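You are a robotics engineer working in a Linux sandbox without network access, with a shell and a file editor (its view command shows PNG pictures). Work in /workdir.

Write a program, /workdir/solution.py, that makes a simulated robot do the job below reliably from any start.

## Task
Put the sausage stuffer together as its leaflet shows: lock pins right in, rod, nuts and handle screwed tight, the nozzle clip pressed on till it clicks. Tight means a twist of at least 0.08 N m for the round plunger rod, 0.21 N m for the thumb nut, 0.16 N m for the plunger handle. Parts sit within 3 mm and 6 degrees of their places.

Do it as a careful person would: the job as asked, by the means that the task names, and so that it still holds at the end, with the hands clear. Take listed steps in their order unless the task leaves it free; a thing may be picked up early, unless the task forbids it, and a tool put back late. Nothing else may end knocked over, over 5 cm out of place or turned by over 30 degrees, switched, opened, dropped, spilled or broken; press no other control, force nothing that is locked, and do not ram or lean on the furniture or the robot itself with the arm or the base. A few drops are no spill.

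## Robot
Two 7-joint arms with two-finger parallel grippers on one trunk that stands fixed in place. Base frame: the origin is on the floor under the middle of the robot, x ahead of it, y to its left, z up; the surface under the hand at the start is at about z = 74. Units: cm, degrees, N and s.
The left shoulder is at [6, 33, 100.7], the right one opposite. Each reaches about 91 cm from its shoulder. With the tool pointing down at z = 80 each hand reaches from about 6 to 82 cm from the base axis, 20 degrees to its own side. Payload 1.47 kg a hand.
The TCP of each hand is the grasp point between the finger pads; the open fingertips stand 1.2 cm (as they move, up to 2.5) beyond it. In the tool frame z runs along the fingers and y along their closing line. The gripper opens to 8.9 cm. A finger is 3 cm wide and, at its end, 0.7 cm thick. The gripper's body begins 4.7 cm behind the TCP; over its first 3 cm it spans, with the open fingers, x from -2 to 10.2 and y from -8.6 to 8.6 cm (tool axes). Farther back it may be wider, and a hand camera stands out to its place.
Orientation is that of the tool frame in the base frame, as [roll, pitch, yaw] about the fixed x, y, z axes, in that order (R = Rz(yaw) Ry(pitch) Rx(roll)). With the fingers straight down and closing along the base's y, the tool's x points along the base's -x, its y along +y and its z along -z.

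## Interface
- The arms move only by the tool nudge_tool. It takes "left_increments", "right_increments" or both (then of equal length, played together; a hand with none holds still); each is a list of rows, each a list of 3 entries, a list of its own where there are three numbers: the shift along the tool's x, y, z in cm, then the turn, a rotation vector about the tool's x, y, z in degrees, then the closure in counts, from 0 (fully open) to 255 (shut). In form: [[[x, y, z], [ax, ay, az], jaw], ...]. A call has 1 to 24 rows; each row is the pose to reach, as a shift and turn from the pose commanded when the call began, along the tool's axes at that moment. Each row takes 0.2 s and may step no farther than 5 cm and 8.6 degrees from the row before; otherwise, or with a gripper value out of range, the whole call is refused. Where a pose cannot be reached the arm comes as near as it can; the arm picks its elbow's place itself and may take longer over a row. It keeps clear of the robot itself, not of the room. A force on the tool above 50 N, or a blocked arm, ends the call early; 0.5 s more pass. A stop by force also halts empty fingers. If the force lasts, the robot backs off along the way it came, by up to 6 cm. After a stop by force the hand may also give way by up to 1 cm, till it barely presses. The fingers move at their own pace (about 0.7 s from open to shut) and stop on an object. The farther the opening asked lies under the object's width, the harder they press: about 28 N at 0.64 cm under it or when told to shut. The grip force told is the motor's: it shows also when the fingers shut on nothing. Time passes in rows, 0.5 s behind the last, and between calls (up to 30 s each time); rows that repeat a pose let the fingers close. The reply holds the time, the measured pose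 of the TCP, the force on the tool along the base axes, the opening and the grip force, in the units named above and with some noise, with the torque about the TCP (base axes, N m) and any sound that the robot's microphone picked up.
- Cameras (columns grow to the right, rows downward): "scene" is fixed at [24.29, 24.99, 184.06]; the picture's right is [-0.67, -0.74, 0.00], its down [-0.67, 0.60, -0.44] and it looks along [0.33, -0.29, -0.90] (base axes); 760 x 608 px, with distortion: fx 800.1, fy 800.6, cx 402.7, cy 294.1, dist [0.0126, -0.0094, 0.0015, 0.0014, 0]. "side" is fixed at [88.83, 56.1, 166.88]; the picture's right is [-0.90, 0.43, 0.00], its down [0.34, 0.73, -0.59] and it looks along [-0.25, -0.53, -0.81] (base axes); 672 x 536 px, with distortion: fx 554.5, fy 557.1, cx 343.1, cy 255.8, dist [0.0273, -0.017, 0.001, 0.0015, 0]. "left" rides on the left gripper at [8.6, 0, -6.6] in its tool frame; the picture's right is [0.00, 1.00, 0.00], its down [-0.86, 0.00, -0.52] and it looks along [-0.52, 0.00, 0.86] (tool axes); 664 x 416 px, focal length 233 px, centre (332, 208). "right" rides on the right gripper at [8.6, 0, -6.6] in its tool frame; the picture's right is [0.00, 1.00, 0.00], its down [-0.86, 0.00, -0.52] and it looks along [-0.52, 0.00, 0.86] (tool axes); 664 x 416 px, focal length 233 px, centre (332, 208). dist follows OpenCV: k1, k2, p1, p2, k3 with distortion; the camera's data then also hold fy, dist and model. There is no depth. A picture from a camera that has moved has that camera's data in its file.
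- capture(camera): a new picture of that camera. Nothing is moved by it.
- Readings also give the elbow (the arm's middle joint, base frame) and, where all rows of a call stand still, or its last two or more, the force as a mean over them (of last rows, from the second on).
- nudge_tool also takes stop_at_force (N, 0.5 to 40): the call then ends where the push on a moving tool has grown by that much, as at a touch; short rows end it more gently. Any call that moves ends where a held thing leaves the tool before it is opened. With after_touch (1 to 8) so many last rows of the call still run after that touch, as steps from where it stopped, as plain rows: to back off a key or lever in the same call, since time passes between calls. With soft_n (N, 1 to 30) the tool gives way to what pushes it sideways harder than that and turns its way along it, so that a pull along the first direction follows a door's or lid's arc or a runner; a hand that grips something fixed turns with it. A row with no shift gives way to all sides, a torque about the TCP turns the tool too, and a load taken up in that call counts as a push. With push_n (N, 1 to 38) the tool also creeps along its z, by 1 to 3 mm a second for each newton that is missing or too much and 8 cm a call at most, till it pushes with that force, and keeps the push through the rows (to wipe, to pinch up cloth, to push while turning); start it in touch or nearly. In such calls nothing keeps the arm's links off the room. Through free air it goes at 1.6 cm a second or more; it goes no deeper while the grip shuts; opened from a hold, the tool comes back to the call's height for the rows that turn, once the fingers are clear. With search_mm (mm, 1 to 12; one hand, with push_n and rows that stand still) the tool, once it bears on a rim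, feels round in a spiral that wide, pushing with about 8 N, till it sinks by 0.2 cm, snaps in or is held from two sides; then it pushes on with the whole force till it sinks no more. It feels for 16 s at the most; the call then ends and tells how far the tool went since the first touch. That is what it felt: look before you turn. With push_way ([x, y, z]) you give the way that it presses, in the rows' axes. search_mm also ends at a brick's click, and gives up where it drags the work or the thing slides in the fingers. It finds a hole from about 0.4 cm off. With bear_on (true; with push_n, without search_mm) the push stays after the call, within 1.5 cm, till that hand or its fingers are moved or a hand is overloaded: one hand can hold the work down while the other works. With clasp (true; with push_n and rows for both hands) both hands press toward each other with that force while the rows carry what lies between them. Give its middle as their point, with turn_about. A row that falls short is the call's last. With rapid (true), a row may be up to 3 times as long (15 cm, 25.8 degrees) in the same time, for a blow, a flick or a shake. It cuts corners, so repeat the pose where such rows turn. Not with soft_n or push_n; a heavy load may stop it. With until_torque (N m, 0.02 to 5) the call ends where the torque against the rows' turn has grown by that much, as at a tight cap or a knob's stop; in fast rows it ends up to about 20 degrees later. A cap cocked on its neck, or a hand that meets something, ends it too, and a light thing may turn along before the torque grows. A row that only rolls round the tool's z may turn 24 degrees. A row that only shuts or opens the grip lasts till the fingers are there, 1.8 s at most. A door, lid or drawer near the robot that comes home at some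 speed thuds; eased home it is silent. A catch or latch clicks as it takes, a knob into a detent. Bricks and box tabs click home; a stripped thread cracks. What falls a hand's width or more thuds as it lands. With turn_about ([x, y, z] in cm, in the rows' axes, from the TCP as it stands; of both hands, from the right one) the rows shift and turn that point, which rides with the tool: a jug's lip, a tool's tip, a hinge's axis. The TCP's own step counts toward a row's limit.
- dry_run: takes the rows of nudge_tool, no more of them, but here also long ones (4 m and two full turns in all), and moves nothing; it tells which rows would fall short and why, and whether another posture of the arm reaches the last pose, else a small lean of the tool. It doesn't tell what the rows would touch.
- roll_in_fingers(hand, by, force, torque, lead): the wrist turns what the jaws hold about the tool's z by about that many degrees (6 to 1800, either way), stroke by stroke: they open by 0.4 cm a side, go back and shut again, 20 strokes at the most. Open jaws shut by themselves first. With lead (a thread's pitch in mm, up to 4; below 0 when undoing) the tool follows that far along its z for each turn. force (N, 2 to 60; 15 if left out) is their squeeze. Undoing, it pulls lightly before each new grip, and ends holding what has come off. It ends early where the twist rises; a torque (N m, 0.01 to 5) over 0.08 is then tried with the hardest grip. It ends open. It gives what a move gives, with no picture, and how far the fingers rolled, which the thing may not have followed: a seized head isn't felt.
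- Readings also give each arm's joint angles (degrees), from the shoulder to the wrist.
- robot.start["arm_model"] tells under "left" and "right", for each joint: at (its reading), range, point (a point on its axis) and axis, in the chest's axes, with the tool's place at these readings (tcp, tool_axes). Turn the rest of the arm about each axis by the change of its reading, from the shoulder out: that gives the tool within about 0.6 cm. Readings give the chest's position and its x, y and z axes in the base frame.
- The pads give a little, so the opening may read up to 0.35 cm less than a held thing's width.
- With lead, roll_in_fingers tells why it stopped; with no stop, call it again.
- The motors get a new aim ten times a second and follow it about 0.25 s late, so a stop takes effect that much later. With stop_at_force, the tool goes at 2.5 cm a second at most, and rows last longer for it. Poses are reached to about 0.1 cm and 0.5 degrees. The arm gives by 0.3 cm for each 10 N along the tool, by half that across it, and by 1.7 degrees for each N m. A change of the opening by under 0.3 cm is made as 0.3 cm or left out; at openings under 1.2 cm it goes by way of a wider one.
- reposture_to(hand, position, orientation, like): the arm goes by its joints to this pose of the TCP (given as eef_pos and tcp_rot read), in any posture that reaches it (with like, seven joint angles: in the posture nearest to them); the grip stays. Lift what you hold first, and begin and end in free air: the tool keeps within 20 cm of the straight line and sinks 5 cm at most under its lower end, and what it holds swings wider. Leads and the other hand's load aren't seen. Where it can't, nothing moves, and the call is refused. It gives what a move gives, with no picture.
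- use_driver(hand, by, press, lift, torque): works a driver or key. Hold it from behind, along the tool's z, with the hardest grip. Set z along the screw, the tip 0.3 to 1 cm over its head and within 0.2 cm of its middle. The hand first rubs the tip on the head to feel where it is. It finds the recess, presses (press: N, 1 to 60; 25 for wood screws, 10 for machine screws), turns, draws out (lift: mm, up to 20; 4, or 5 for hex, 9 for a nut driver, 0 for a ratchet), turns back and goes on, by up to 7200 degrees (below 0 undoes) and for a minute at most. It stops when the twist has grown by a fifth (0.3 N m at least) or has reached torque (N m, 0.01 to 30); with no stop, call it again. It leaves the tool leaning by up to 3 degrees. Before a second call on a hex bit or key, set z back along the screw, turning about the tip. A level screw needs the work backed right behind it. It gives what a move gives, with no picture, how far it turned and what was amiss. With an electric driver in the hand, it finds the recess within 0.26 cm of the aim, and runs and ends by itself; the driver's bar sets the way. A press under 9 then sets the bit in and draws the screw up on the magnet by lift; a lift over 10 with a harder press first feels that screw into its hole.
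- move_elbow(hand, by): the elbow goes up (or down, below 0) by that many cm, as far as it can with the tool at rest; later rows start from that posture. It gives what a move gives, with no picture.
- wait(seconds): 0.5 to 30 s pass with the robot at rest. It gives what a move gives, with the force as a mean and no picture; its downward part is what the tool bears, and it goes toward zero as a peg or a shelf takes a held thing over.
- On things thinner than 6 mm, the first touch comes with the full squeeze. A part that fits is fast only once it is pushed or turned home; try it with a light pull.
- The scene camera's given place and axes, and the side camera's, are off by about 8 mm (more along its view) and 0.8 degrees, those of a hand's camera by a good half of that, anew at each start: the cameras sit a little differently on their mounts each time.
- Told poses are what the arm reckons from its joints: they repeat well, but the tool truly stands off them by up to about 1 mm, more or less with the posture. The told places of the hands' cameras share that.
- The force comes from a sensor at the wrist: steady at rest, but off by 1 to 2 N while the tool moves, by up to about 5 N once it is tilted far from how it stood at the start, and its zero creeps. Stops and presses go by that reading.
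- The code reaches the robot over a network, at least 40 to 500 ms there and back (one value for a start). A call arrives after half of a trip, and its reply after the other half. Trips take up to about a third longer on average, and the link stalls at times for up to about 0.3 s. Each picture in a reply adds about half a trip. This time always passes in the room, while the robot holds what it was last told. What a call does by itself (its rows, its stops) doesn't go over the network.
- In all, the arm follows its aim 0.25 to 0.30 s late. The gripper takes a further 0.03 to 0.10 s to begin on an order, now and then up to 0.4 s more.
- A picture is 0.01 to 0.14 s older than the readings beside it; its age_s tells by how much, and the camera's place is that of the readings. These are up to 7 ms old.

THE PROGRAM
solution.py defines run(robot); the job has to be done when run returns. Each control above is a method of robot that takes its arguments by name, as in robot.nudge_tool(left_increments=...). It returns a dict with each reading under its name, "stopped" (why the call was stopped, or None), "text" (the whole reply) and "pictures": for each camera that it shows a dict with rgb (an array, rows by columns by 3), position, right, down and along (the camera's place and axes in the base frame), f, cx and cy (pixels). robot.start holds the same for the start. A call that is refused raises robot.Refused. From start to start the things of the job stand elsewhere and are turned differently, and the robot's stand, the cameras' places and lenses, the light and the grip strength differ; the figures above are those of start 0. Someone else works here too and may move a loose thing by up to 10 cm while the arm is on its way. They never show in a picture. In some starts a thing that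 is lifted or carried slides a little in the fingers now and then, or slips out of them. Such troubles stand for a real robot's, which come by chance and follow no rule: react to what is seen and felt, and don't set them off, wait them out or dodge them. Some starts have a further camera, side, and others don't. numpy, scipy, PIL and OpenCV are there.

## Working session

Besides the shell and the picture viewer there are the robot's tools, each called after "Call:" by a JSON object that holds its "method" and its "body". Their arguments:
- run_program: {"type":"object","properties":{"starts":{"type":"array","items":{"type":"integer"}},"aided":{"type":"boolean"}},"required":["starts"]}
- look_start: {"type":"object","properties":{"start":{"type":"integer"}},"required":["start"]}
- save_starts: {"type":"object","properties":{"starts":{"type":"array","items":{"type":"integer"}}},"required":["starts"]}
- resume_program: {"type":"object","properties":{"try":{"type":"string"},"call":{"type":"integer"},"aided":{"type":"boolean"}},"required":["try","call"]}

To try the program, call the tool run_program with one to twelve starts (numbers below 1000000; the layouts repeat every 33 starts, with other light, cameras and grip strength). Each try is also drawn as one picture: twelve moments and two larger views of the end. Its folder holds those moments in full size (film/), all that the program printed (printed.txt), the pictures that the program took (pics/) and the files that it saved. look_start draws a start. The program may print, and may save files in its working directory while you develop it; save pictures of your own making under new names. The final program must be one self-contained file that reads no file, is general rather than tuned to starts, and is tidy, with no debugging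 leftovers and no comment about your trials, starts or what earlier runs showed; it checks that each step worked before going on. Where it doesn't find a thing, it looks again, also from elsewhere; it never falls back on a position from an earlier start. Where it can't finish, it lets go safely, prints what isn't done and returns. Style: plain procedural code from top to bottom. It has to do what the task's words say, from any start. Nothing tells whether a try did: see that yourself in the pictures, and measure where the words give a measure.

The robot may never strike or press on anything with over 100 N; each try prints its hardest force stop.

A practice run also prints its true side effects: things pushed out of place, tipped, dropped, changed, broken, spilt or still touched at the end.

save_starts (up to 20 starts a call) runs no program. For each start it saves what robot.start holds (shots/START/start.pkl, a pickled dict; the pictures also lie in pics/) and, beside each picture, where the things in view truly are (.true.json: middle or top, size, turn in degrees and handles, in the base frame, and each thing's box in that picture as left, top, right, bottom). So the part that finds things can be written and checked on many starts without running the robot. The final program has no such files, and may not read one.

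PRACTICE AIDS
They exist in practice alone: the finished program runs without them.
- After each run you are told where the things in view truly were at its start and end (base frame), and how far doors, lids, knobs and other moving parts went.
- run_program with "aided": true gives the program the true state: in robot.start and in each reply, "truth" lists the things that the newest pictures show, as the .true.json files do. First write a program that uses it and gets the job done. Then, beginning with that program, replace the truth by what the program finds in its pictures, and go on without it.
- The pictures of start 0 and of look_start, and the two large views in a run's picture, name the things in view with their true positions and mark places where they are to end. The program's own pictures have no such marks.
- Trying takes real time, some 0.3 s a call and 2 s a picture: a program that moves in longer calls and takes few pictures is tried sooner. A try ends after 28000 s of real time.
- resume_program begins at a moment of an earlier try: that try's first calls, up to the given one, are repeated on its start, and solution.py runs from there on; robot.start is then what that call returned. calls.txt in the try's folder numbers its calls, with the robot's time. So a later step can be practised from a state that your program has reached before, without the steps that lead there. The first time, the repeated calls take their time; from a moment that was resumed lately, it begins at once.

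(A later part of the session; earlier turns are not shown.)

```bash
cd /workdir && python3 dev/build.py dev && wc solution.py && cat dev/build.py && cat dev/hooks.py && ls runs | tail -12
```

```text
2423 lines
  2423  15224 118331 solution.py
import sys,glob,base64,pickle
# usage: build.py final | build.py dev [exp.py] [checkpoint.pkl]
src=''.join(open(f).read() for f in sorted(glob.glob('/workdir/src/*.py')))
if sys.argv[1]=='dev':
    src+=open('/workdir/dev/hooks.py').read()+'\n'+open('/workdir/dev/truthpose.py').read()
    for a in sys.argv[2:]:
        if a.endswith('.pkl'):
            raw=open(a,'rb').read(); src+=f"\nimport base64\nSTATE=_pickle.loads(base64.b64decode({base64.b64encode(raw)!r}))\n"; print('resume at call',pickle.loads(raw)['calls'])
        else: src+='\n'+open(a).read()
    src+='''
_run=run
def run(robot):
    t=_time.time()
    try: _run(robot)
    except BaseException: log(_tb.format_exc()); print(_tb.format_exc()[-700:])
    log('END real',round(_time.time()-t),'cpu',round(_time.process_time()))
'''
open('/workdir/solution.py','w').write(src); compile(src,'s','exec'); print(len(src.splitlines()),'lines')


# ================= development hooks (never in the final file)
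import warnings; warnings.filterwarnings('ignore')
import time as _time, pickle as _pickle, sys as _sys, traceback as _tb, os as _os
np.set_printoptions(precision=2, suppress=True, linewidth=200)
_L = {'f': None, 'calls': 0, 'pics': 0, 't': 0, 'truth': None, 'last': None}
def log(*a):
    if _L['f'] is None: _L['f'] = open('log.txt', 'w', buffering=1)
    _L['f'].write(f"[{_L['calls']} {_L['t']:.0f}s] " + ' '.join(str(x) for x in a) + '\n')
def say(*a): log('##', *a)
def _state(): return {'places': dict(places), 'held': dict(held), 'wall': ROOM.get('wall', -49), 'lost': dict(lost), 'fitted': list(fitted), 'mounts': dict(mounts), 'wood': dict(wood_tints), 'arms': {h: dict(a) for h, a in arms.items()}, 'calls': _L['calls'], 'extra': {k: v for k, v in link.items() if k != 'robot'}}
def checkpoint(tag):
    log('CHECKPOINT', tag); _pickle.dump(_state(), open(f"cp_{tag.replace(' ', '_')}.pkl", 'wb'))
def restore(robot, s):
    link['robot'] = robot; link.update(s.get('extra', {}))
    places.update(s['places']); held.update(s['held']); set_wall(s.get('wall', -58)); lost.update(s.get('lost', {})); fitted.extend(s['fitted']); mounts.update(s['mounts']); wood_tints.update(s['wood']); arms.update(s['arms']); [a.setdefault('crept',False) for a in arms.values()]; [a.setdefault('gripped',a['width']) for a in arms.values()]; _L['calls'] = s['calls']
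def _p(T): return ' '.join(f'{v:.2f}' for v in T[:3, 3]) + ' | ' + ' '.join(f'{v:.1f}' for v in Rotation.from_matrix(T[:3, :3]).as_euler('xyz', degrees=True))
def _v(v, d=2): return ' '.join(f'{x:.{d}f}' for x in v)
_order = order
_T0 = _time.time()
class _Cap(BaseException): pass
def order(control, **kw):
    if _time.time() - _T0 > 5000: raise _Cap()
    try: r = _order(control, **kw)
    except Exception as e:
        _L['calls'] += 1; log('REFUSED', control, e); raise
    _L['calls'] += 1; _L['t'] = r['t']; _L['last'] = r
    hands = [h for h in HANDS if kw.get('hand') == h or h + '_increments' in kw] or [_L.get('hand', 'left')]
    _L['hand'] = hands[0]
    extra = [f'{k}: {r[k]}' for k in r if not k.startswith(('left_', 'right_', 'chest', 'left joints', 'right joints')) and k not in ('t', 'text', 'truth', 'pictures', 'stopped', 'hardest press of base, trunk or arm so far')]
    opts = {k: v for k, v in kw.items() if not k.endswith('_increments') and k not in ('hand', 'position', 'orientation', 'like')}
    for h in hands:
        a = arms[h]; rows = kw.get(h + '_increments')
        log(control[:5], h[0], (f'{len(rows)}r j{rows[-1][2]}' if rows else ''), opts or '', _p(a['pose']), 'F', _v(a['force'], 1), 'T', _v(a['torque']), 'w', a['width'], a['squeeze'], 'q', _v(a['joints'], 0), 'ey', round(min(99, wall_room(h, a['joints'])[0])),
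            ('dq %.0f' % abs(a['joints'] - kw['like']).max() if 'like' in kw else ''), ('STOP ' + r['stopped'].replace('stopped in ', '').replace('the force on the tool changed by as much', 'force')[:110]) if r['stopped'] else '', extra or '')
    return r
_view_from = view_from
def view_from(hand, picture):
    v = _view_from(hand, picture); _L['pics'] += 1; v['id'] = f"v{_L['calls']:04d}"
    cv2.imwrite(f"{v['id']}{hand[0]}.png", picture['rgb'][:, :, ::-1])
    _pickle.dump({'hand': hand, 'tool': v['tool'], 'width': v['width'], 'robot': v['robot'], 'pic': {k: x for k, x in picture.items() if k != 'rgb'}, 'state': _state(), 'truth': _L['truth']}, open(f"{v['id']}{hand[0]}.pkl", 'wb'))
    return v
def look(hand):
    r = link['robot'].capture(camera=hand); _L['calls'] += 1; _L['truth'] = r.get('truth')
    log('look', hand)
    return view_from(hand, r['pictures'][hand])
def truth_of(*words):
    return [(t['name'], t['centre'], t['yaw'], t['tilt'], t['foot_top_z']) for t in _L['truth'] or [] if any(w in t['name'] for w in words)]
_refit = refit
def refit(name, views, *a, **k):
    pose, share = _refit(name, views, *a, **k)
    log('refit', name, _p(pose), 'moved', _v(apply(pose, middle_of(name)) - apply(places[name], middle_of(name))), f'share {share:.2f}')
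    return pose, share
_refit_held = refit_held
def refit_held(view, *a, **k):
    pose, share = _refit_held(view, *a, **k); name, g = held[view['hand']]
    c = shift(z=fingertip(view['width']) - 0.8)
    log('held', name, 'change', _v(step_between(c, pose @ inverse(g) @ c)), f'share {share:.2f}')
    return pose, share
_refit_machine = refit_machine
def refit_machine(view):
    b = places['base']; s = _refit_machine(view); log('machine moved', _v(step_between(b, places['base'])), f'share {s:.2f}'); return s
_calibrate = calibrate
def calibrate(views):
    s = _calibrate(views); log('calibrated', round(s, 2), len(views), *[h + ' ' + _v(step_between(MOUNT, mounts[h])) for h in HANDS], 'base', _p(places['base'])); return s
_choose_grip = choose_grip
def choose_grip(name, *a, **k):
    t = _time.process_time(); g = _choose_grip(name, *a, **k)
    log('grip', name, None if g is None else (g['hand'], _p(g['tool']), round(g['total'], 2)), f'cpu {_time.process_time() - t:.1f}'); return g
_refit_top = refit_top
def refit_top(name, view):
    b = places[name]; s = _refit_top(name, view); log('top', name, _v(places[name][:2, 3]), 'off seat', _v(places[name][:2, 3] - seat_of(name)[:2, 3]), f'share {s:.2f}'); return s
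_line_up = line_up
def line_up(hand, name):
    g, w = _line_up(hand, name); log('lined up', name, 'err', _v(step_between(g, load_pose(hand))), truth_of(kind_of(name))); _L['goal'] = g; return g, w
_insert = insert
def insert(hand, name):
    _insert(hand, name); log('inserted', name, _v(step_between(_L['goal'], load_pose(hand))))
_press = press
def press(*a, **k):
    s = _press(*a, **k); log('pressed, short', round(s, 2)); return s
_find = find
def find(name, views):
    t = _time.process_time(); _find(name, views); log('find', name, _p(places[name]) if name in places else 'NOT FOUND', f'cpu {_time.process_time() - t:.0f}')
_best_judged = best_judged
def best_judged(name, *a, **k):
    pose, share = _best_judged(name, *a, **k); log('judged', name, None if pose is None else _p(pose), f'{share:.2f}'); return pose, share
_keep_trying = keep_trying
def keep_trying(step, *a):
    tag = a[0] if a else step.__name__
    checkpoint(tag); return _keep_trying(step, *a)
_recover = recover
def recover(*a): log('RECOVER', a, 'held', [v[0] for v in held.values()], 'lost', list(lost)); _recover(*a)
_print = print
def print(*a):
    e = _sys.exc_info()[1]
    if e is not None and not isinstance(e, (Trouble, link['robot'].Refused)): log('BUG', _tb.format_exc()[-900:])
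    log('PRINT', *a); _print(f"[{_L['calls']}]", *a)
_note_lost = note_lost
def note_lost(name, pose): log('LOST', name, _p(pose), truth_of(kind_of(name))); _note_lost(name, pose)
_start_thread = start_thread
def start_thread(hand, name):
    _start_thread(hand, name); log('THREAD', name, _v(step_between(_L['goal'], load_pose(hand))))
_tighten = tighten
def tighten(hand, name, place):
    n = _L['calls']; r = _tighten(hand, name, place); log('TIGHT', name, r, _L['calls'] - n); return r
037_start4
037_start8
038_start0
038_start15
038_start2
038_start21
038_start24
038_start27
038_start4
038_start8
039_start4
040_start4
```

```bash
cd /workdir && sed -i 's/_T0 > 5000/_T0 > 6500/' dev/hooks.py && python3 dev/build.py dev && rm -rf src_ctx8 && cp -r src src_ctx8 && du -sh runs && df -h /workdir | tail -1
```

```text
2423 lines
1.8G	runs
/dev/vda        252G  3.5G   78G   5% /
```

Call:
{"method": "run_program", "body": {"starts": [1,3,5,6,7,9,10,11,12,13,15,32], "aided": true}}

```text
start 1: the program ran to its end; ended at 3496 s after 1357 calls; force stops 0; side effects: stuffer nut0 is still touched; picture: runs/041_start1/film.png
truly, at the start (base frame, cm): stuffer base middle [65.7, 8.1, 77.7], turned -98.0 degrees; yellow gasket middle [47.2, -8.2, 75.5], turned -98.0 degrees; white piston middle [78.3, -31.0, 76.3], turned 47.0 degrees; blue seal middle [45.5, -19.6, 75.6], turned -98.0 degrees; steel barrel middle [73.6, -11.2, 79.0], turned -89.0 degrees; square post middle [72.8, 38.3, 84.3], turned -97.0 degrees; lock pin middle [52.4, 19.1, 74.8], turned -106.0 degrees; square post middle [71.5, 28.4, 84.3], turned -97.0 degrees; lock pin middle [53.5, 12.0, 74.8], turned -98.0 degrees; red crossbar middle [63.1, -21.5, 74.7], turned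 97.0 degrees; white nozzle middle [47.8, 37.0, 76.8], turned -88.0 degrees; thumb nut middle [52.8, 5.5, 74.9], turned -83.0 degrees; thumb nut middle [40.1, 11.0, 74.9], turned 73.0 degrees; round plunger rod middle [72.2, 33.4, 81.1], turned -97.0 degrees; plunger handle middle [60.9, 24.8, 75.1], turned 4.0 degrees; nozzle clip middle [44.9, 18.3, 74.7], turned -43.0 degrees
truly, at the end (base frame, cm): stuffer base middle [60.0, 3.6, 77.7], turned -89.0 degrees; yellow gasket middle [60.0, 3.6, 80.3], turned -165.0 degrees; white piston middle [60.0, 3.6, 83.7], turned -138.0 degrees; blue seal middle [60.1, 3.6, 82.8], turned -150.0 degrees; steel barrel middle [60.0, 3.6, 85.6], turned 1.0 degrees; square post middle [59.9, 11.8, 85.0], turned 88.0 degrees; lock pin middle [59.1, 11.8, 77.6], turned -88.0 degrees; square post middle [60.1, -4.6, 85.0], turned 91.0 degrees; lock pin middle [59.4, -4.6, 77.6], turned -89.0 degrees; red crossbar middle [60.0, 3.7, 92.7], turned 91.0 degrees; white nozzle middle [47.8, 37.0, 76.8], turned -88.0 degrees; thumb nut middle [36.1, 3.0, 77.4], turned 104.0 degrees; thumb nut middle [59.9, 11.8, 94.3], turned 154.0 degrees; round plunger rod middle [60.0, 3.6, 91.2], turned 71.0 degrees; plunger handle middle [60.9, 24.8, 75.1], turned 4.0 degrees; nozzle clip middle [44.9, 18.3, 74.7], turned -43.0 degrees
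[44] Trouble: the gasket slipped out of the fingers.
[345] Trouble: the post 2 slipped out of the fingers.
[503] Trouble: the crossbar slipped out of the fingers.
[631] Trouble: the nut 2 slipped out of the fingers.
[759] Trouble: no hand gets a good grip on the nut 2.
[848] Trouble: the nut 2 slipped out of the fingers.
[976] Trouble: no hand gets a good grip on the nut 2.
[1101] Trouble: no hand gets a good grip on the nut 2.
[1206] Trouble: no hand gets a good grip on the nut 2.
[1332] Trouble: no hand gets a good grip on the nut 2.
[1357] , in put_down
    glide(hand, shift(z=0.6) @ spot @ inverse(held[hand][1]), 0.8, stop_at_force=5)
    ~~~~~^^^^^^^^^^^^^^^^^^^^^^^^^^^^^^^^^^^^^^^^^^^^^^^^^^^^^^^^^^^^^^^^^^^^^^^^^^
  File "solution.py", line 729, in glide
    stopped = nudge(hand, [step * row / count for row in range(1, min(count, 24) + 1)], **options)["stopped"]
              ~~~~~^^^^^^^^^^^^^^^^^^^^^^^^^^^^^^^^^^^^^^^^^^^^^^^^^^^^^^^^^^^^^^^^^^^^^^^^^^^^^^^
  File "solution.py", line 713, in nudge
    reply = order("nudge_tool", **{hand + "_increments": rows}, **options)
  File "solution.py", line 2310, in order
    if _time.time() - _T0 > 6500: raise _Cap()
                                  ^^^^^^^^^^^^
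<run_path>._Cap

start 3: the program ran to its end; ended at 1663 s after 800 calls; force stops 0; side effects: none; picture: runs/041_start3/film.png
truly, at the start (base frame, cm): stuffer base middle [69.2, -1.9, 77.7], turned -91.0 degrees; yellow gasket middle [50.0, -19.9, 75.5], turned -110.0 degrees; white piston middle [70.8, -42.8, 76.3], turned 166.0 degrees; blue seal middle [46.1, -30.7, 75.6], turned -110.0 degrees; steel barrel middle [72.6, -22.2, 79.0], turned 3.0 degrees; square post middle [72.0, 27.0, 84.3], turned -88.0 degrees; lock pin middle [51.9, 11.1, 74.8], turned -71.0 degrees; square post middle [72.3, 17.0, 84.3], turned -88.0 degrees; lock pin middle [54.0, 4.6, 74.8], turned -62.0 degrees; red crossbar middle [63.4, -25.6, 74.7], turned -85.0 degrees; white nozzle middle [65.8, 36.4, 76.8], turned -118.0 degrees; thumb nut middle [52.4, -2.8, 74.9], turned 132.0 degrees; thumb nut middle [46.4, -1.4, 74.9], turned -30.0 degrees; round plunger rod middle [72.2, 22.0, 81.1], turned -88.0 degrees; plunger handle middle [61.8, 21.2, 75.6], turned -85.0 degrees; nozzle clip middle [55.6, 19.4, 74.7], turned -95.0 degrees
truly, at the end (base frame, cm): stuffer base middle [59.8, 0.0, 77.7], turned -90.0 degrees; yellow gasket middle [59.8, -0.1, 80.3], turned -170.0 degrees; white piston middle [59.8, 0.1, 83.7], turned -57.0 degrees; blue seal middle [59.8, 0.0, 82.8], turned 4.0 degrees; steel barrel middle [59.9, 0.0, 85.6], turned 93.0 degrees; square post middle [59.7, 8.1, 85.0], turned -91.0 degrees; lock pin middle [58.9, 8.2, 77.6], turned -93.0 degrees; square post middle [59.9, -8.2, 85.1], turned -91.0 degrees; lock pin middle [59.0, -8.3, 77.6], turned -89.0 degrees; red crossbar middle [59.9, 0.0, 92.7], turned 91.0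 degrees; white nozzle middle [50.1, -0.2, 77.6], turned -89.0 degrees; thumb nut middle [59.9, -8.1, 94.3], turned -67.0 degrees; thumb nut middle [59.7, 8.1, 94.3], turned 112.0 degrees; round plunger rod middle [59.8, 0.1, 91.2], turned -132.0 degrees; plunger handle middle [59.8, 0.1, 97.9], turned -89.0 degrees; nozzle clip middle [54.3, -0.1, 79.8], turned 90.0 degrees
[349] Trouble: the pin 1 has slid in the fingers.
[358] Trouble: the pin 1 did not go in.
[368] Trouble: there is nowhere to put the pin 1 down.
[449] Trouble: the fingers did not close on the nut 1 as they should.
[454] Trouble: the nut 1 is not where it was.
[800] The sausage stuffer is put together.

start 5: the program ran to its end; ended at 1888 s after 908 calls; force stops 0; side effects: none; picture: runs/041_start5/film.png
truly, at the start (base frame, cm): stuffer base middle [66.2, 8.2, 77.7], turned -92.0 degrees; yellow gasket middle [53.9, -11.3, 75.5], turned -81.0 degrees; white piston middle [73.6, -30.9, 76.3], turned 31.0 degrees; blue seal middle [55.8, -22.7, 75.6], turned -81.0 degrees; steel barrel middle [72.1, -11.7, 79.0], turned -84.0 degrees; square post middle [71.4, 36.4, 84.3], turned -85.0 degrees; lock pin middle [53.0, 14.1, 74.8], turned -95.0 degrees; square post middle [72.4, 26.5, 84.3], turned -85.0 degrees; lock pin middle [53.2, 9.1, 74.8], turned -60.0 degrees; red crossbar middle [36.7, -13.2, 74.7], turned -114.0 degrees; white nozzle middle [59.0, 44.8, 76.8], turned -76.0 degrees; thumb nut middle [46.3, 8.9, 74.9], turned 38.0 degrees; thumb nut middle [51.9, 3.0, 74.9], turned -30.0 degrees; round plunger rod middle [71.9, 31.5, 81.1], turned -85.0 degrees; plunger handle middle [60.2, 30.5, 75.1], turned 51.0 degrees; nozzle clip middle [51.5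, 25.5, 74.7], turned 82.0 degrees
truly, at the end (base frame, cm): stuffer base middle [57.7, 7.4, 77.7], turned -86.0 degrees; yellow gasket middle [57.7, 7.4, 80.3], turned -152.0 degrees; white piston middle [57.7, 7.4, 83.7], turned -62.0 degrees; blue seal middle [57.7, 7.3, 82.8], turned 35.0 degrees; steel barrel middle [57.8, 7.4, 85.6], turned 9.0 degrees; square post middle [57.2, 15.6, 85.0], turned 91.0 degrees; lock pin middle [56.3, 15.5, 77.6], turned -85.0 degrees; square post middle [58.3, -0.8, 85.0], turned -90.0 degrees; lock pin middle [55.2, -1.0, 77.0], turned -62.0 degrees; red crossbar middle [57.7, 7.4, 92.7], turned 93.0 degrees; white nozzle middle [48.1, 6.8, 77.6], turned -88.0 degrees; thumb nut middle [57.2, 15.6, 94.3], turned 15.0 degrees; thumb nut middle [58.3, -0.8, 94.3], turned 135.0 degrees; round plunger rod middle [57.7, 7.4, 91.2], turned -64.0 degrees; plunger handle middle [57.7, 7.4, 97.9], turned 94.0 degrees; nozzle clip middle [52.2, 7.1, 79.8], turned 95.0 degrees
[122] Trouble: the piston slipped out of the fingers.
[316] Trouble: the post 1 has slid in the fingers.
[319] Trouble: the post 1 has slid in the fingers.
[419] Trouble: the pin 2 has slid in the fingers.
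[459] Trouble: the crossbar did not go in.
[787] Trouble: the clip has slid in the fingers.
[832] Trouble: the clip has slid in the fingers.
[844] Trouble: the clip did not stay where it was put.
[908] The sausage stuffer is put together.

start 6: the program ran to its end; ended at 1407 s after 764 calls; force stops 0; side effects: none; picture: runs/041_start6/film.png
truly, at the start (base frame, cm): stuffer base middle [68.7, 1.6, 77.7], turned -96.0 degrees; yellow gasket middle [52.9, -19.3, 75.5], turned -76.0 degrees; white piston middle [76.0, -31.9, 76.3], turned 3.0 degrees; blue seal middle [55.6, -30.5, 75.6], turned -76.0 degrees; steel barrel middle [73.2, -16.0, 79.0], turned -90.0 degrees; square post middle [71.2, 28.1, 84.3], turned -87.0 degrees; lock pin middle [49.4, 8.7, 74.8], turned -92.0 degrees; square post middle [71.7, 18.1, 84.3], turned -87.0 degrees; lock pin middle [56.3, -2.2, 74.8], turned -78.0 degrees; red crossbar middle [64.4, -32.4, 74.7], turned -91.0 degrees; white nozzle middle [68.9, 37.5, 76.8], turned -58.0 degrees; thumb nut middle [40.5, 0.1, 74.9], turned -59.0 degrees; thumb nut middle [51.9, -9.6, 74.9], turned -17.0 degrees; round plunger rod middle [71.5, 23.1, 81.1], turned -87.0 degrees; plunger handle middle [61.9, 22.3, 75.1], turned -100.0 degrees; nozzle clip middle [32.8, 15.4, 74.7], turned 125.0 degrees
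truly, at the end (base frame, cm): stuffer base middle [59.8, 0.5, 77.7], turned -90.0 degrees; yellow gasket middle [59.9, 0.4, 80.3], turned -152.0 degrees; white piston middle [59.9, 0.4, 83.7], turned -25.0 degrees; blue seal middle [59.9, 0.5, 82.8], turned 125.0 degrees; steel barrel middle [59.8, 0.5, 85.6], turned -180.0 degrees; square post middle [59.8, 8.6, 85.0], turned -92.0 degrees; lock pin middle [59.0, 8.6, 77.6], turned -88.0 degrees; square post middle [59.8, -7.7, 85.0], turned -93.0 degrees; lock pin middle [59.0, -7.8, 77.6], turned -88.0 degrees; red crossbar middle [59.8, 0.5, 92.7], turned 90.0 degrees; white nozzle middle [50.2, 0.4, 77.6], turned -90.0 degrees; thumb nut middle [59.8, 8.6, 94.3], turned 156.0 degrees; thumb nut middle [59.8, -7.7, 94.3], turned -90.0 degrees; round plunger rod middle [59.9, 0.4, 91.2], turned -87.0 degrees; plunger handle middle [59.9, 0.4, 97.9], turned 90.0 degrees; nozzle clip middle [54.3, 0.5, 79.8], turned 91.0 degrees
[343] Trouble: the left arm has no clear way.
[343] Trouble: the left arm has no clear way.
[764] The sausage stuffer is put together.

start 7: the program ran to its end; ended at 1425 s after 765 calls; force stops 0; side effects: none; picture: runs/041_start7/film.png
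truly, at the start (base frame, cm): stuffer base middle [70.1, 6.1, 77.7], turned -86.0 degrees; yellow gasket middle [49.9, -10.4, 75.5], turned -81.0 degrees; white piston middle [78.2, -32.4, 76.3], turned -155.0 degrees; blue seal middle [51.7, -21.8, 75.6], turned -81.0 degrees; steel barrel middle [73.7, -14.8, 79.0], turned -88.0 degrees; square post middle [73.5, 35.5, 84.3], turned -90.0 degrees; lock pin middle [52.2, 18.2, 74.8], turned -73.0 degrees; square post middle [73.5, 25.5, 84.3], turned -90.0 degrees; lock pin middle [56.8, 12.7, 74.8], turned -80.0 degrees; red crossbar middle [61.1, -28.3, 74.7], turned -90.0 degrees; white nozzle middle [53.7, 44.6, 76.8], turned -108.0 degrees; thumb nut middle [59.2, 3.5, 74.9], turned 108.0 degrees; thumb nut middle [59.1, -6.6, 74.9], turned -33.0 degrees; round plunger rod middle [73.5, 30.5, 81.1], turned -90.0 degrees; plunger handle middle [63.4, 22.8, 75.1], turned -30.0 degrees; nozzle clip middle [61.9, 31.6, 74.7], turned -43.0 degrees
truly, at the end (base frame, cm): stuffer base middle [60.9, 1.0, 77.7], turned -89.0 degrees; yellow gasket middle [60.9, 1.1, 80.3], turned 143.0 degrees; white piston middle [61.0, 1.1, 83.7], turned -153.0 degrees; blue seal middle [61.0, 1.1, 82.8], turned 26.0 degrees; steel barrel middle [61.0, 1.1, 85.6], turned 2.0 degrees; square post middle [60.8, 9.2, 85.0], turned -92.0 degrees; lock pin middle [60.0, 9.2, 77.6], turned -92.0 degrees; square post middle [61.0, -7.1, 85.1], turned -91.0 degrees; lock pin middle [60.2, -7.2, 77.6], turned -90.0 degrees; red crossbar middle [60.9, 1.1, 92.7], turned 91.0 degrees; white nozzle middle [51.2, 0.9, 77.6], turned -89.0 degrees; thumb nut middle [60.8, 9.2, 94.3], turned -83.0 degrees; thumb nut middle [61.0, -7.1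, 94.3], turned 157.0 degrees; round plunger rod middle [61.0, 1.1, 91.2], turned 167.0 degrees; plunger handle middle [61.0, 1.1, 97.9], turned -90.0 degrees; nozzle clip middle [55.4, 1.0, 79.8], turned 92.0 degrees
[765] The sausage stuffer is put together.

start 9: the program ran to its end; ended at 1368 s after 728 calls; force stops 0; side effects: none; picture: runs/041_start9/film.png
truly, at the start (base frame, cm): stuffer base middle [67.9, 9.9, 77.7], turned -93.0 degrees; yellow gasket middle [48.1, -10.5, 75.5], turned -111.0 degrees; white piston middle [65.6, -33.1, 76.3], turned -39.0 degrees; blue seal middle [43.9, -21.2, 75.6], turned -111.0 degrees; steel barrel middle [81.1, -32.5, 79.0], turned -157.0 degrees; square post middle [71.7, 37.2, 84.3], turned -88.0 degrees; lock pin middle [50.5, 18.9, 74.8], turned -112.0 degrees; square post middle [72.1, 27.2, 84.3], turned -88.0 degrees; lock pin middle [55.9, 11.9, 74.8], turned -121.0 degrees; red crossbar middle [69.1, -15.2, 74.7], turned -86.0 degrees; white nozzle middle [57.6, 45.5, 76.8], turned -121.0 degrees; thumb nut middle [45.3, 8.2, 74.9], turned 10.0 degrees; thumb nut middle [56.6, 6.4, 74.9], turned -93.0 degrees; round plunger rod middle [71.9, 32.2, 81.1], turned -88.0 degrees; plunger handle middle [55.0, 27.2, 75.1], turned -138.0 degrees; nozzle clip middle [39.6, 23.9, 74.7], turned -168.0 degrees
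truly, at the end (base frame, cm): stuffer base middle [57.0, 8.5, 77.7], turned -92.0 degrees; yellow gasket middle [57.1, 8.5, 80.3], turned -173.0 degrees; white piston middle [57.1, 8.7, 83.7], turned -128.0 degrees; blue seal middle [57.1, 8.6, 82.8], turned -32.0 degrees; steel barrel middle [57.1, 8.5, 85.6], turned 6.0 degrees; square post middle [57.3, 16.7, 85.0], turned 85.0 degrees; lock pin middle [56.5, 16.7, 77.6], turned -93.0 degrees; square post middle [56.8, 0.3, 85.0], turned -95.0 degrees; lock pin middle [56.0, 0.3, 77.6], turned -93.0 degrees; red crossbar middle [57.1, 8.6, 92.7], turned -92.0 degrees; white nozzle middle [47.4, 8.7, 77.6], turned -91.0 degrees; thumb nut middle [57.3, 16.7, 94.3], turned -111.0 degrees; thumb nut middle [56.8, 0.3, 94.3], turned -120.0 degrees; round plunger rod middle [57.1, 8.7, 91.2], turned -164.0 degrees; plunger handle middle [57.1, 8.7, 97.9], turned -91.0 degrees; nozzle clip middle [51.5, 8.6, 79.8], turned 89.0 degrees
[297] Trouble: the post 1 did not go in.
[728] The sausage stuffer is put together.

start 10: the program ran to its end; ended at 1152 s after 597 calls; force stops 0; side effects: none; picture: runs/041_start10/film.png
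truly, at the start (base frame, cm): stuffer base middle [67.3, 7.6, 77.7], turned -93.0 degrees; yellow gasket middle [49.5, -15.1, 75.5], turned -74.0 degrees; white piston middle [70.5, -33.7, 76.3], turned -30.0 degrees; blue seal middle [52.6, -26.2, 75.6], turned -74.0 degrees; steel barrel middle [71.9, -12.9, 79.0], turned -172.0 degrees; square post middle [65.9, 33.4, 84.3], turned -77.0 degrees; lock pin middle [55.4, 4.5, 74.8], turned -69.0 degrees; square post middle [68.2, 23.7, 84.3], turned -77.0 degrees; lock pin middle [53.6, 11.0, 74.8], turned -99.0 degrees; red crossbar middle [62.7, -16.0, 74.7], turned -90.0 degrees; white nozzle middle [63.0, 44.9, 76.8], turned -75.0 degrees; thumb nut middle [43.5, -5.7, 74.9], turned 147.0 degrees; thumb nut middle [45.4, 11.6, 74.9], turned 1.0 degrees; round plunger rod middle [67.1, 28.6, 81.1], turned -77.0 degrees; plunger handle middle [45.0, 32.7, 75.1], turned -172.0 degrees; nozzle clip middle [57.2, 28.4, 74.7], turned 93.0 degrees
truly, at the end (base frame, cm): stuffer base middle [57.0, 7.6, 77.7], turned -87.0 degrees; yellow gasket middle [57.0, 7.6, 80.3], turned -146.0 degrees; white piston middle [56.9, 7.6, 83.7], turned 128.0 degrees; blue seal middle [56.9, 7.5, 82.8], turned 109.0 degrees; steel barrel middle [56.9, 7.6, 85.6], turned 71.0 degrees; square post middle [56.6, 15.8, 85.0], turned 90.0 degrees; lock pin middle [56.5, -0.6, 77.6], turned -84.0 degrees; square post middle [57.3, -0.6, 85.1], turned -90.0 degrees; lock pin middle [55.8, 15.7, 77.6], turned -90.0 degrees; red crossbar middle [57.0, 7.7, 92.7], turned -88.0 degrees; white nozzle middle [63.0, 44.9, 76.8], turned -75.0 degrees; thumb nut middle [57.3, -0.5, 94.3], turned -42.0 degrees; thumb nut middle [56.6,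 15.8, 94.3], turned -129.0 degrees; round plunger rod middle [56.9, 7.6, 91.2], turned 104.0 degrees; plunger handle middle [41.7, -4.3, 75.1], turned -2.0 degrees; nozzle clip middle [57.2, 28.4, 74.7], turned 93.0 degrees
[569] Trouble: the handle is not where it was.
[575] Trouble: the handle is not where it was.
[575] Trouble: the left arm has no clear way.
[581] Trouble: the handle is not where it was.
[581] Trouble: the left arm has no clear way.
[587] Trouble: the handle is not where it was.
[587] Trouble: the left arm has no clear way.
[593] Trouble: the handle is not where it was.
[597] Not done: handle, nozzle, clip.

start 11: the program ran to its end; ended at 1338 s after 666 calls; force stops 0; side effects: none; picture: runs/041_start11/film.png
truly, at the start (base frame, cm): stuffer base middle [66.2, 8.0, 77.7], turned -90.0 degrees; yellow gasket middle [53.1, -13.4, 75.5], turned -96.0 degrees; white piston middle [69.1, -27.0, 76.3], turned 10.0 degrees; blue seal middle [52.0, -24.9, 75.6], turned -96.0 degrees; steel barrel middle [66.4, -11.7, 79.0], turned 118.0 degrees; square post middle [73.5, 35.5, 84.3], turned -90.0 degrees; lock pin middle [51.0, 15.7, 74.8], turned -105.0 degrees; square post middle [73.5, 25.5, 84.3], turned -90.0 degrees; lock pin middle [52.6, 6.8, 74.8], turned -93.0 degrees; red crossbar middle [59.9, -37.4, 74.7], turned 13.0 degrees; white nozzle middle [61.6, 42.1, 76.8], turned -58.0 degrees; thumb nut middle [54.9, 0.8, 74.9], turned 78.0 degrees; thumb nut middle [43.4, -5.1, 74.9], turned -90.0 degrees; round plunger rod middle [73.5, 30.5, 81.1], turned -90.0 degrees; plunger handle middle [59.4, 34.3, 75.1], turned -178.0 degrees; nozzle clip middle [46.6, 22.3, 74.7], turned -5.0 degrees
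truly, at the end (base frame, cm): stuffer base middle [56.8, 6.9, 77.7], turned -90.0 degrees; yellow gasket middle [56.7, 7.0, 80.3], turned 23.0 degrees; white piston middle [56.7, 6.9, 83.7], turned -80.0 degrees; blue seal middle [56.7, 6.9, 82.8], turned 173.0 degrees; steel barrel middle [56.7, 6.9, 85.6], turned -137.0 degrees; square post middle [56.7, 15.1, 85.0], turned 88.0 degrees; lock pin middle [55.9, 15.1, 77.6], turned -90.0 degrees; square post middle [56.8, -1.3, 85.0], turned -93.0 degrees; lock pin middle [56.0, -1.3, 77.6], turned -91.0 degrees; red crossbar middle [56.7, 6.9, 92.7], turned -90.0 degrees; white nozzle middle [61.6, 42.1, 76.8], turned -58.0 degrees; thumb nut middle [56.7, 15.1, 94.3], turned 48.0 degrees; thumb nut middle [56.8, -1.3, 94.3], turned 37.0 degrees; round plunger rod middle [56.7, 6.9, 91.2], turned 157.0 degrees; plunger handle middle [38.9, -3.2, 75.1], turned 0.0 degrees; nozzle clip middle [48.0, 27.0, 74.7], turned 164.0 degrees
[168] Trouble: the rod is not where it was.
[383] Trouble: the pin 1 does not go right in.
[633] Trouble: the handle is not where it was.
[639] Trouble: the handle is not where it was.
[639] Trouble: the left arm has no clear way.
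[645] Trouble: the handle is not where it was.
[645] Trouble: the left arm has no clear way.
[651] Trouble: the handle is not where it was.
[651] Trouble: the left arm has no clear way.
[657] Trouble: the handle is not where it was.
[666] Not done: handle, nozzle, clip.

start 12: the program ran to its end; ended at 1525 s after 809 calls; force stops 0; side effects: none; picture: runs/041_start12/film.png
truly, at the start (base frame, cm): stuffer base middle [67.9, 8.5, 77.7], turned -87.0 degrees; yellow gasket middle [51.5, -15.6, 75.5], turned -86.0 degrees; white piston middle [77.0, -31.9, 76.3], turned 19.0 degrees; blue seal middle [52.3, -27.0, 75.6], turned -86.0 degrees; steel barrel middle [72.1, -15.5, 79.0], turned -149.0 degrees; square post middle [70.2, 34.3, 84.3], turned -87.0 degrees; lock pin middle [49.2, 17.9, 74.8], turned -61.0 degrees; square post middle [70.7, 24.3, 84.3], turned -87.0 degrees; lock pin middle [49.7, 7.9, 74.8], turned -81.0 degrees; red crossbar middle [62.4, -21.3, 74.7], turned 85.0 degrees; white nozzle middle [58.9, 42.3, 76.8], turned -101.0 degrees; thumb nut middle [56.2, -0.8, 74.9], turned -80.0 degrees; thumb nut middle [40.6, -10.7, 74.9], turned 125.0 degrees; round plunger rod middle [70.5, 29.3, 81.1], turned -87.0 degrees; plunger handle middle [54.3, 33.6, 75.1], turned -4.0 degrees; nozzle clip middle [59.1, 23.3, 74.7], turned 171.0 degrees
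truly, at the end (base frame, cm): stuffer base middle [57.7, 5.3, 77.7], turned -96.0 degrees; yellow gasket middle [57.7, 5.3, 80.3], turned -163.0 degrees; white piston middle [57.6, 5.3, 83.7], turned 43.0 degrees; blue seal middle [57.7, 5.3, 82.8], turned -15.0 degrees; steel barrel middle [57.7, 5.3, 85.6], turned -50.0 degrees; square post middle [58.5, 13.4, 85.0], turned -98.0 degrees; lock pin middle [57.7, 13.5, 77.6], turned -96.0 degrees; square post middle [56.8, -2.9, 85.1], turned -98.0 degrees; lock pin middle [56.0, -2.8, 77.6], turned -97.0 degrees; red crossbar middle [57.7, 5.2, 92.7], turned -95.0 degrees; white nozzle middle [48.1, 6.3, 77.6], turned -97.0 degrees; thumb nut middle [58.5, 13.4, 94.3], turned -141.0 degrees; thumb nut middle [56.8, -2.8, 94.3], turned -35.0 degrees; round plunger rod middle [57.6, 5.3, 91.2], turned 85.0 degrees; plunger handle middle [57.6, 5.3, 97.9], turned 84.0 degrees; nozzle clip middle [52.2, 5.8, 79.8], turned 85.0 degrees
[809] The sausage stuffer is put together.

start 13: the program ran to its end; ended at 1786 s after 824 calls; force stops 0; side effects: none; picture: runs/041_start13/film.png
truly, at the start (base frame, cm): stuffer base middle [66.4, 8.1, 77.7], turned -92.0 degrees; yellow gasket middle [50.3, -8.2, 75.5], turned -116.0 degrees; white piston middle [80.8, -23.1, 76.3], turned 165.0 degrees; blue seal middle [45.3, -18.6, 75.6], turned -116.0 degrees; steel barrel middle [73.2, -10.5, 79.0], turned -98.0 degrees; square post middle [72.8, 34.3, 84.3], turned -99.0 degrees; lock pin middle [49.4, 14.2, 74.8], turned -99.0 degrees; square post middle [71.3, 24.4, 84.3], turned -99.0 degrees; lock pin middle [50.0, 9.9, 74.8], turned -92.0 degrees; red crossbar middle [64.1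, -27.6, 74.7], turned 98.0 degrees; white nozzle middle [62.0, 43.4, 76.8], turned -87.0 degrees; thumb nut middle [49.9, 2.5, 74.9], turned 174.0 degrees; thumb nut middle [44.9, 1.5, 74.9], turned 106.0 degrees; round plunger rod middle [72.0, 29.4, 81.1], turned -99.0 degrees; plunger handle middle [60.1, 26.3, 75.1], turned -90.0 degrees; nozzle clip middle [40.5, 16.2, 74.7], turned -41.0 degrees
truly, at the end (base frame, cm): stuffer base middle [56.3, 10.2, 77.7], turned -90.0 degrees; yellow gasket middle [56.3, 10.2, 80.3], turned -129.0 degrees; white piston middle [56.4, 10.2, 83.7], turned 66.0 degrees; blue seal middle [56.3, 10.2, 82.8], turned 46.0 degrees; steel barrel middle [56.4, 10.2, 85.6], turned -10.0 degrees; square post middle [56.4, 18.3, 85.0], turned 88.0 degrees; lock pin middle [55.5, 18.3, 77.6], turned -91.0 degrees; square post middle [56.3, 2.0, 85.1], turned -92.0 degrees; lock pin middle [55.4, 2.0, 77.6], turned -92.0 degrees; red crossbar middle [56.4, 10.1, 92.7], turned -90.0 degrees; white nozzle middle [46.6, 10.3, 77.6], turned -89.0 degrees; thumb nut middle [56.4, 18.3, 94.3], turned -92.0 degrees; thumb nut middle [56.3, 2.1, 94.3], turned 164.0 degrees; round plunger rod middle [56.4, 10.2, 91.2], turned -114.0 degrees; plunger handle middle [56.4, 10.2, 97.9], turned 89.0 degrees; nozzle clip middle [50.8, 10.2, 79.8], turned 90.0 degrees
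[425] Trouble: the crossbar did not go in.
[435] Trouble: the crossbar did not go in.
[468] Trouble: the crossbar has moved.
[824] The sausage stuffer is put together.

start 15: the program ran to its end; ended at 856 s after 334 calls; force stops 0; side effects: none; picture: runs/041_start15/film.png
truly, at the start (base frame, cm): stuffer base middle [68.2, 9.5, 77.7], turned -96.0 degrees; yellow gasket middle [43.6, -11.1, 75.5], turned -74.0 degrees; white piston middle [89.9, -20.7, 76.3], turned 140.0 degrees; blue seal middle [46.8, -22.2, 75.6], turned -74.0 degrees; steel barrel middle [71.8, -14.4, 79.0], turned -92.0 degrees; square post middle [73.5, 35.5, 84.3], turned -90.0 degrees; lock pin middle [50.7, 16.3, 74.8], turned -97.0 degrees; square post middle [73.5, 25.5, 84.3], turned -90.0 degrees; lock pin middle [56.2, 20.6, 74.8], turned -83.0 degrees; red crossbar middle [63.0, -13.8, 74.7], turned -85.0 degrees; white nozzle middle [52.0, 43.0, 76.8], turned -77.0 degrees; thumb nut middle [53.8, 5.7, 74.9], turned -38.0 degrees; thumb nut middle [56.9, -5.4, 74.9], turned 77.0 degrees; round plunger rod middle [73.5, 30.5, 81.1], turned -90.0 degrees; plunger handle middle [58.8, 34.1, 75.1], turned 7.0 degrees; nozzle clip middle [47.9, 22.0, 74.7], turned 164.0 degrees
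truly, at the end (base frame, cm): stuffer base middle [59.1, 2.1, 77.7], turned -98.0 degrees; yellow gasket middle [59.0, 2.1, 80.3], turned -172.0 degrees; white piston middle [59.1, 2.1, 83.7], turned 162.0 degrees; blue seal middle [59.1, 2.0, 82.8], turned -159.0 degrees; steel barrel middle [71.8, -14.4, 79.0], turned -92.0 degrees; square post middle [73.5, 35.5, 84.3], turned -90.0 degrees; lock pin middle [50.7, 16.3, 74.8], turned -97.0 degrees; square post middle [73.5, 25.5, 84.3], turned -90.0 degrees; lock pin middle [56.2, 20.6, 74.8], turned -83.0 degrees; red crossbar middle [66.1, -24.0, 74.7], turned -31.0 degrees; white nozzle middle [52.0, 43.0, 76.8], turned -77.0 degrees; thumb nut middle [42.0, 12.1, 74.9], turned -39.0 degrees; thumb nut middle [57.0, -27.0, 74.9], turned 77.0 degrees; round plunger rod middle [77.6, 2.4, 74.7], turned 172.0 degrees; plunger handle middle [58.8, 34.1, 75.1], turned 7.0 degrees; nozzle clip middle [47.9, 22.0, 74.7], turned 164.0 degrees
[42] Trouble: the crossbar slipped out of the fingers.
[126] Trouble: the base is not where it was slid to.
[247] Trouble: the rod slipped out of the fingers.
[272] Trouble: no hand can get at the rod.
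[292] Trouble: no hand can get at the rod.
[292] Trouble: no hand can get at the rod.
[312] Trouble: no hand can get at the rod.
[312] Trouble: no hand can get at the rod.
[332] Trouble: no hand can get at the rod.
[332] Trouble: no hand can get at the rod.
[334] Not done: rod, barrel, post 2, post 1, pin 1, pin 2, crossbar, nut 1, nut 2, handle, nozzle, clip.

start 32: the program ran to its end; ended at 1958 s after 882 calls; force stops 0; side effects: none; picture: runs/041_start32/film.png
truly, at the start (base frame, cm): stuffer base middle [66.7, 2.3, 77.7], turned -89.0 degrees; yellow gasket middle [53.8, -18.6, 75.5], turned -104.0 degrees; white piston middle [78.9, -36.4, 76.3], turned 171.0 degrees; blue seal middle [51.1, -29.7, 75.6], turned -104.0 degrees; steel barrel middle [71.6, -20.2, 79.0], turned -89.0 degrees; square post middle [74.4, 28.2, 84.3], turned -88.0 degrees; lock pin middle [54.8, 10.1, 74.8], turned -94.0 degrees; square post middle [74.7, 18.2, 84.3], turned -88.0 degrees; lock pin middle [57.2, 16.9, 74.8], turned -95.0 degrees; red crossbar middle [63.7, -25.1, 74.7], turned -92.0 degrees; white nozzle middle [61.4, 35.2, 76.8], turned -111.0 degrees; thumb nut middle [51.3, -3.1, 74.9], turned -97.0 degrees; thumb nut middle [44.3, -3.7, 74.9], turned 68.0 degrees; round plunger rod middle [74.6, 23.2, 81.1], turned -88.0 degrees; plunger handle middle [60.4, 24.6, 75.1], turned -116.0 degrees; nozzle clip middle [43.2, 10.7, 74.7], turned 99.0 degrees
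truly, at the end (base frame, cm): stuffer base middle [58.9, 1.8, 77.7], turned -86.0 degrees; yellow gasket middle [59.0, 1.7, 80.3], turned -160.0 degrees; white piston middle [59.0, 1.7, 83.7], turned 150.0 degrees; blue seal middle [59.1, 1.8, 82.8], turned 74.0 degrees; steel barrel middle [59.0, 1.8, 85.6], turned 7.0 degrees; square post middle [58.4, 10.0, 85.0], turned -89.0 degrees; lock pin middle [58.6, -6.5, 77.6], turned -85.0 degrees; square post middle [59.5, -6.4, 85.0], turned -90.0 degrees; lock pin middle [54.0, 11.1, 76.3], turned -98.0 degrees; red crossbar middle [59.1, 1.8, 92.7], turned 94.0 degrees; white nozzle middle [49.3, 1.1, 77.6], turned -86.0 degrees; thumb nut middle [58.4, 10.0, 94.3], turned -1.0 degrees; thumb nut middle [59.5, -6.4, 94.3], turned 147.0 degrees; round plunger rod middle [59.0, 1.7, 91.2], turned -33.0 degrees; plunger handle middle [59.0, 1.7, 97.9], turned 94.0 degrees; nozzle clip middle [53.4, 1.4, 79.8], turned 92.0 degrees
[139] Trouble: the rod has moved.
[139] Trouble: no hand can get at the rod.
[168] Trouble: the fingers did not close on the rod as they should.
[170] Trouble: no hand can get at the rod.
[196] Trouble: the fingers met something on their way to the rod.
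[346] Trouble: the post 1 has slid in the fingers.
[372] Trouble: the pin 1 has slid in the fingers.
[402] Trouble: the left arm has no clear way.
[402] Trouble: the left arm has no clear way.
[882] The sausage stuffer is put together.
```

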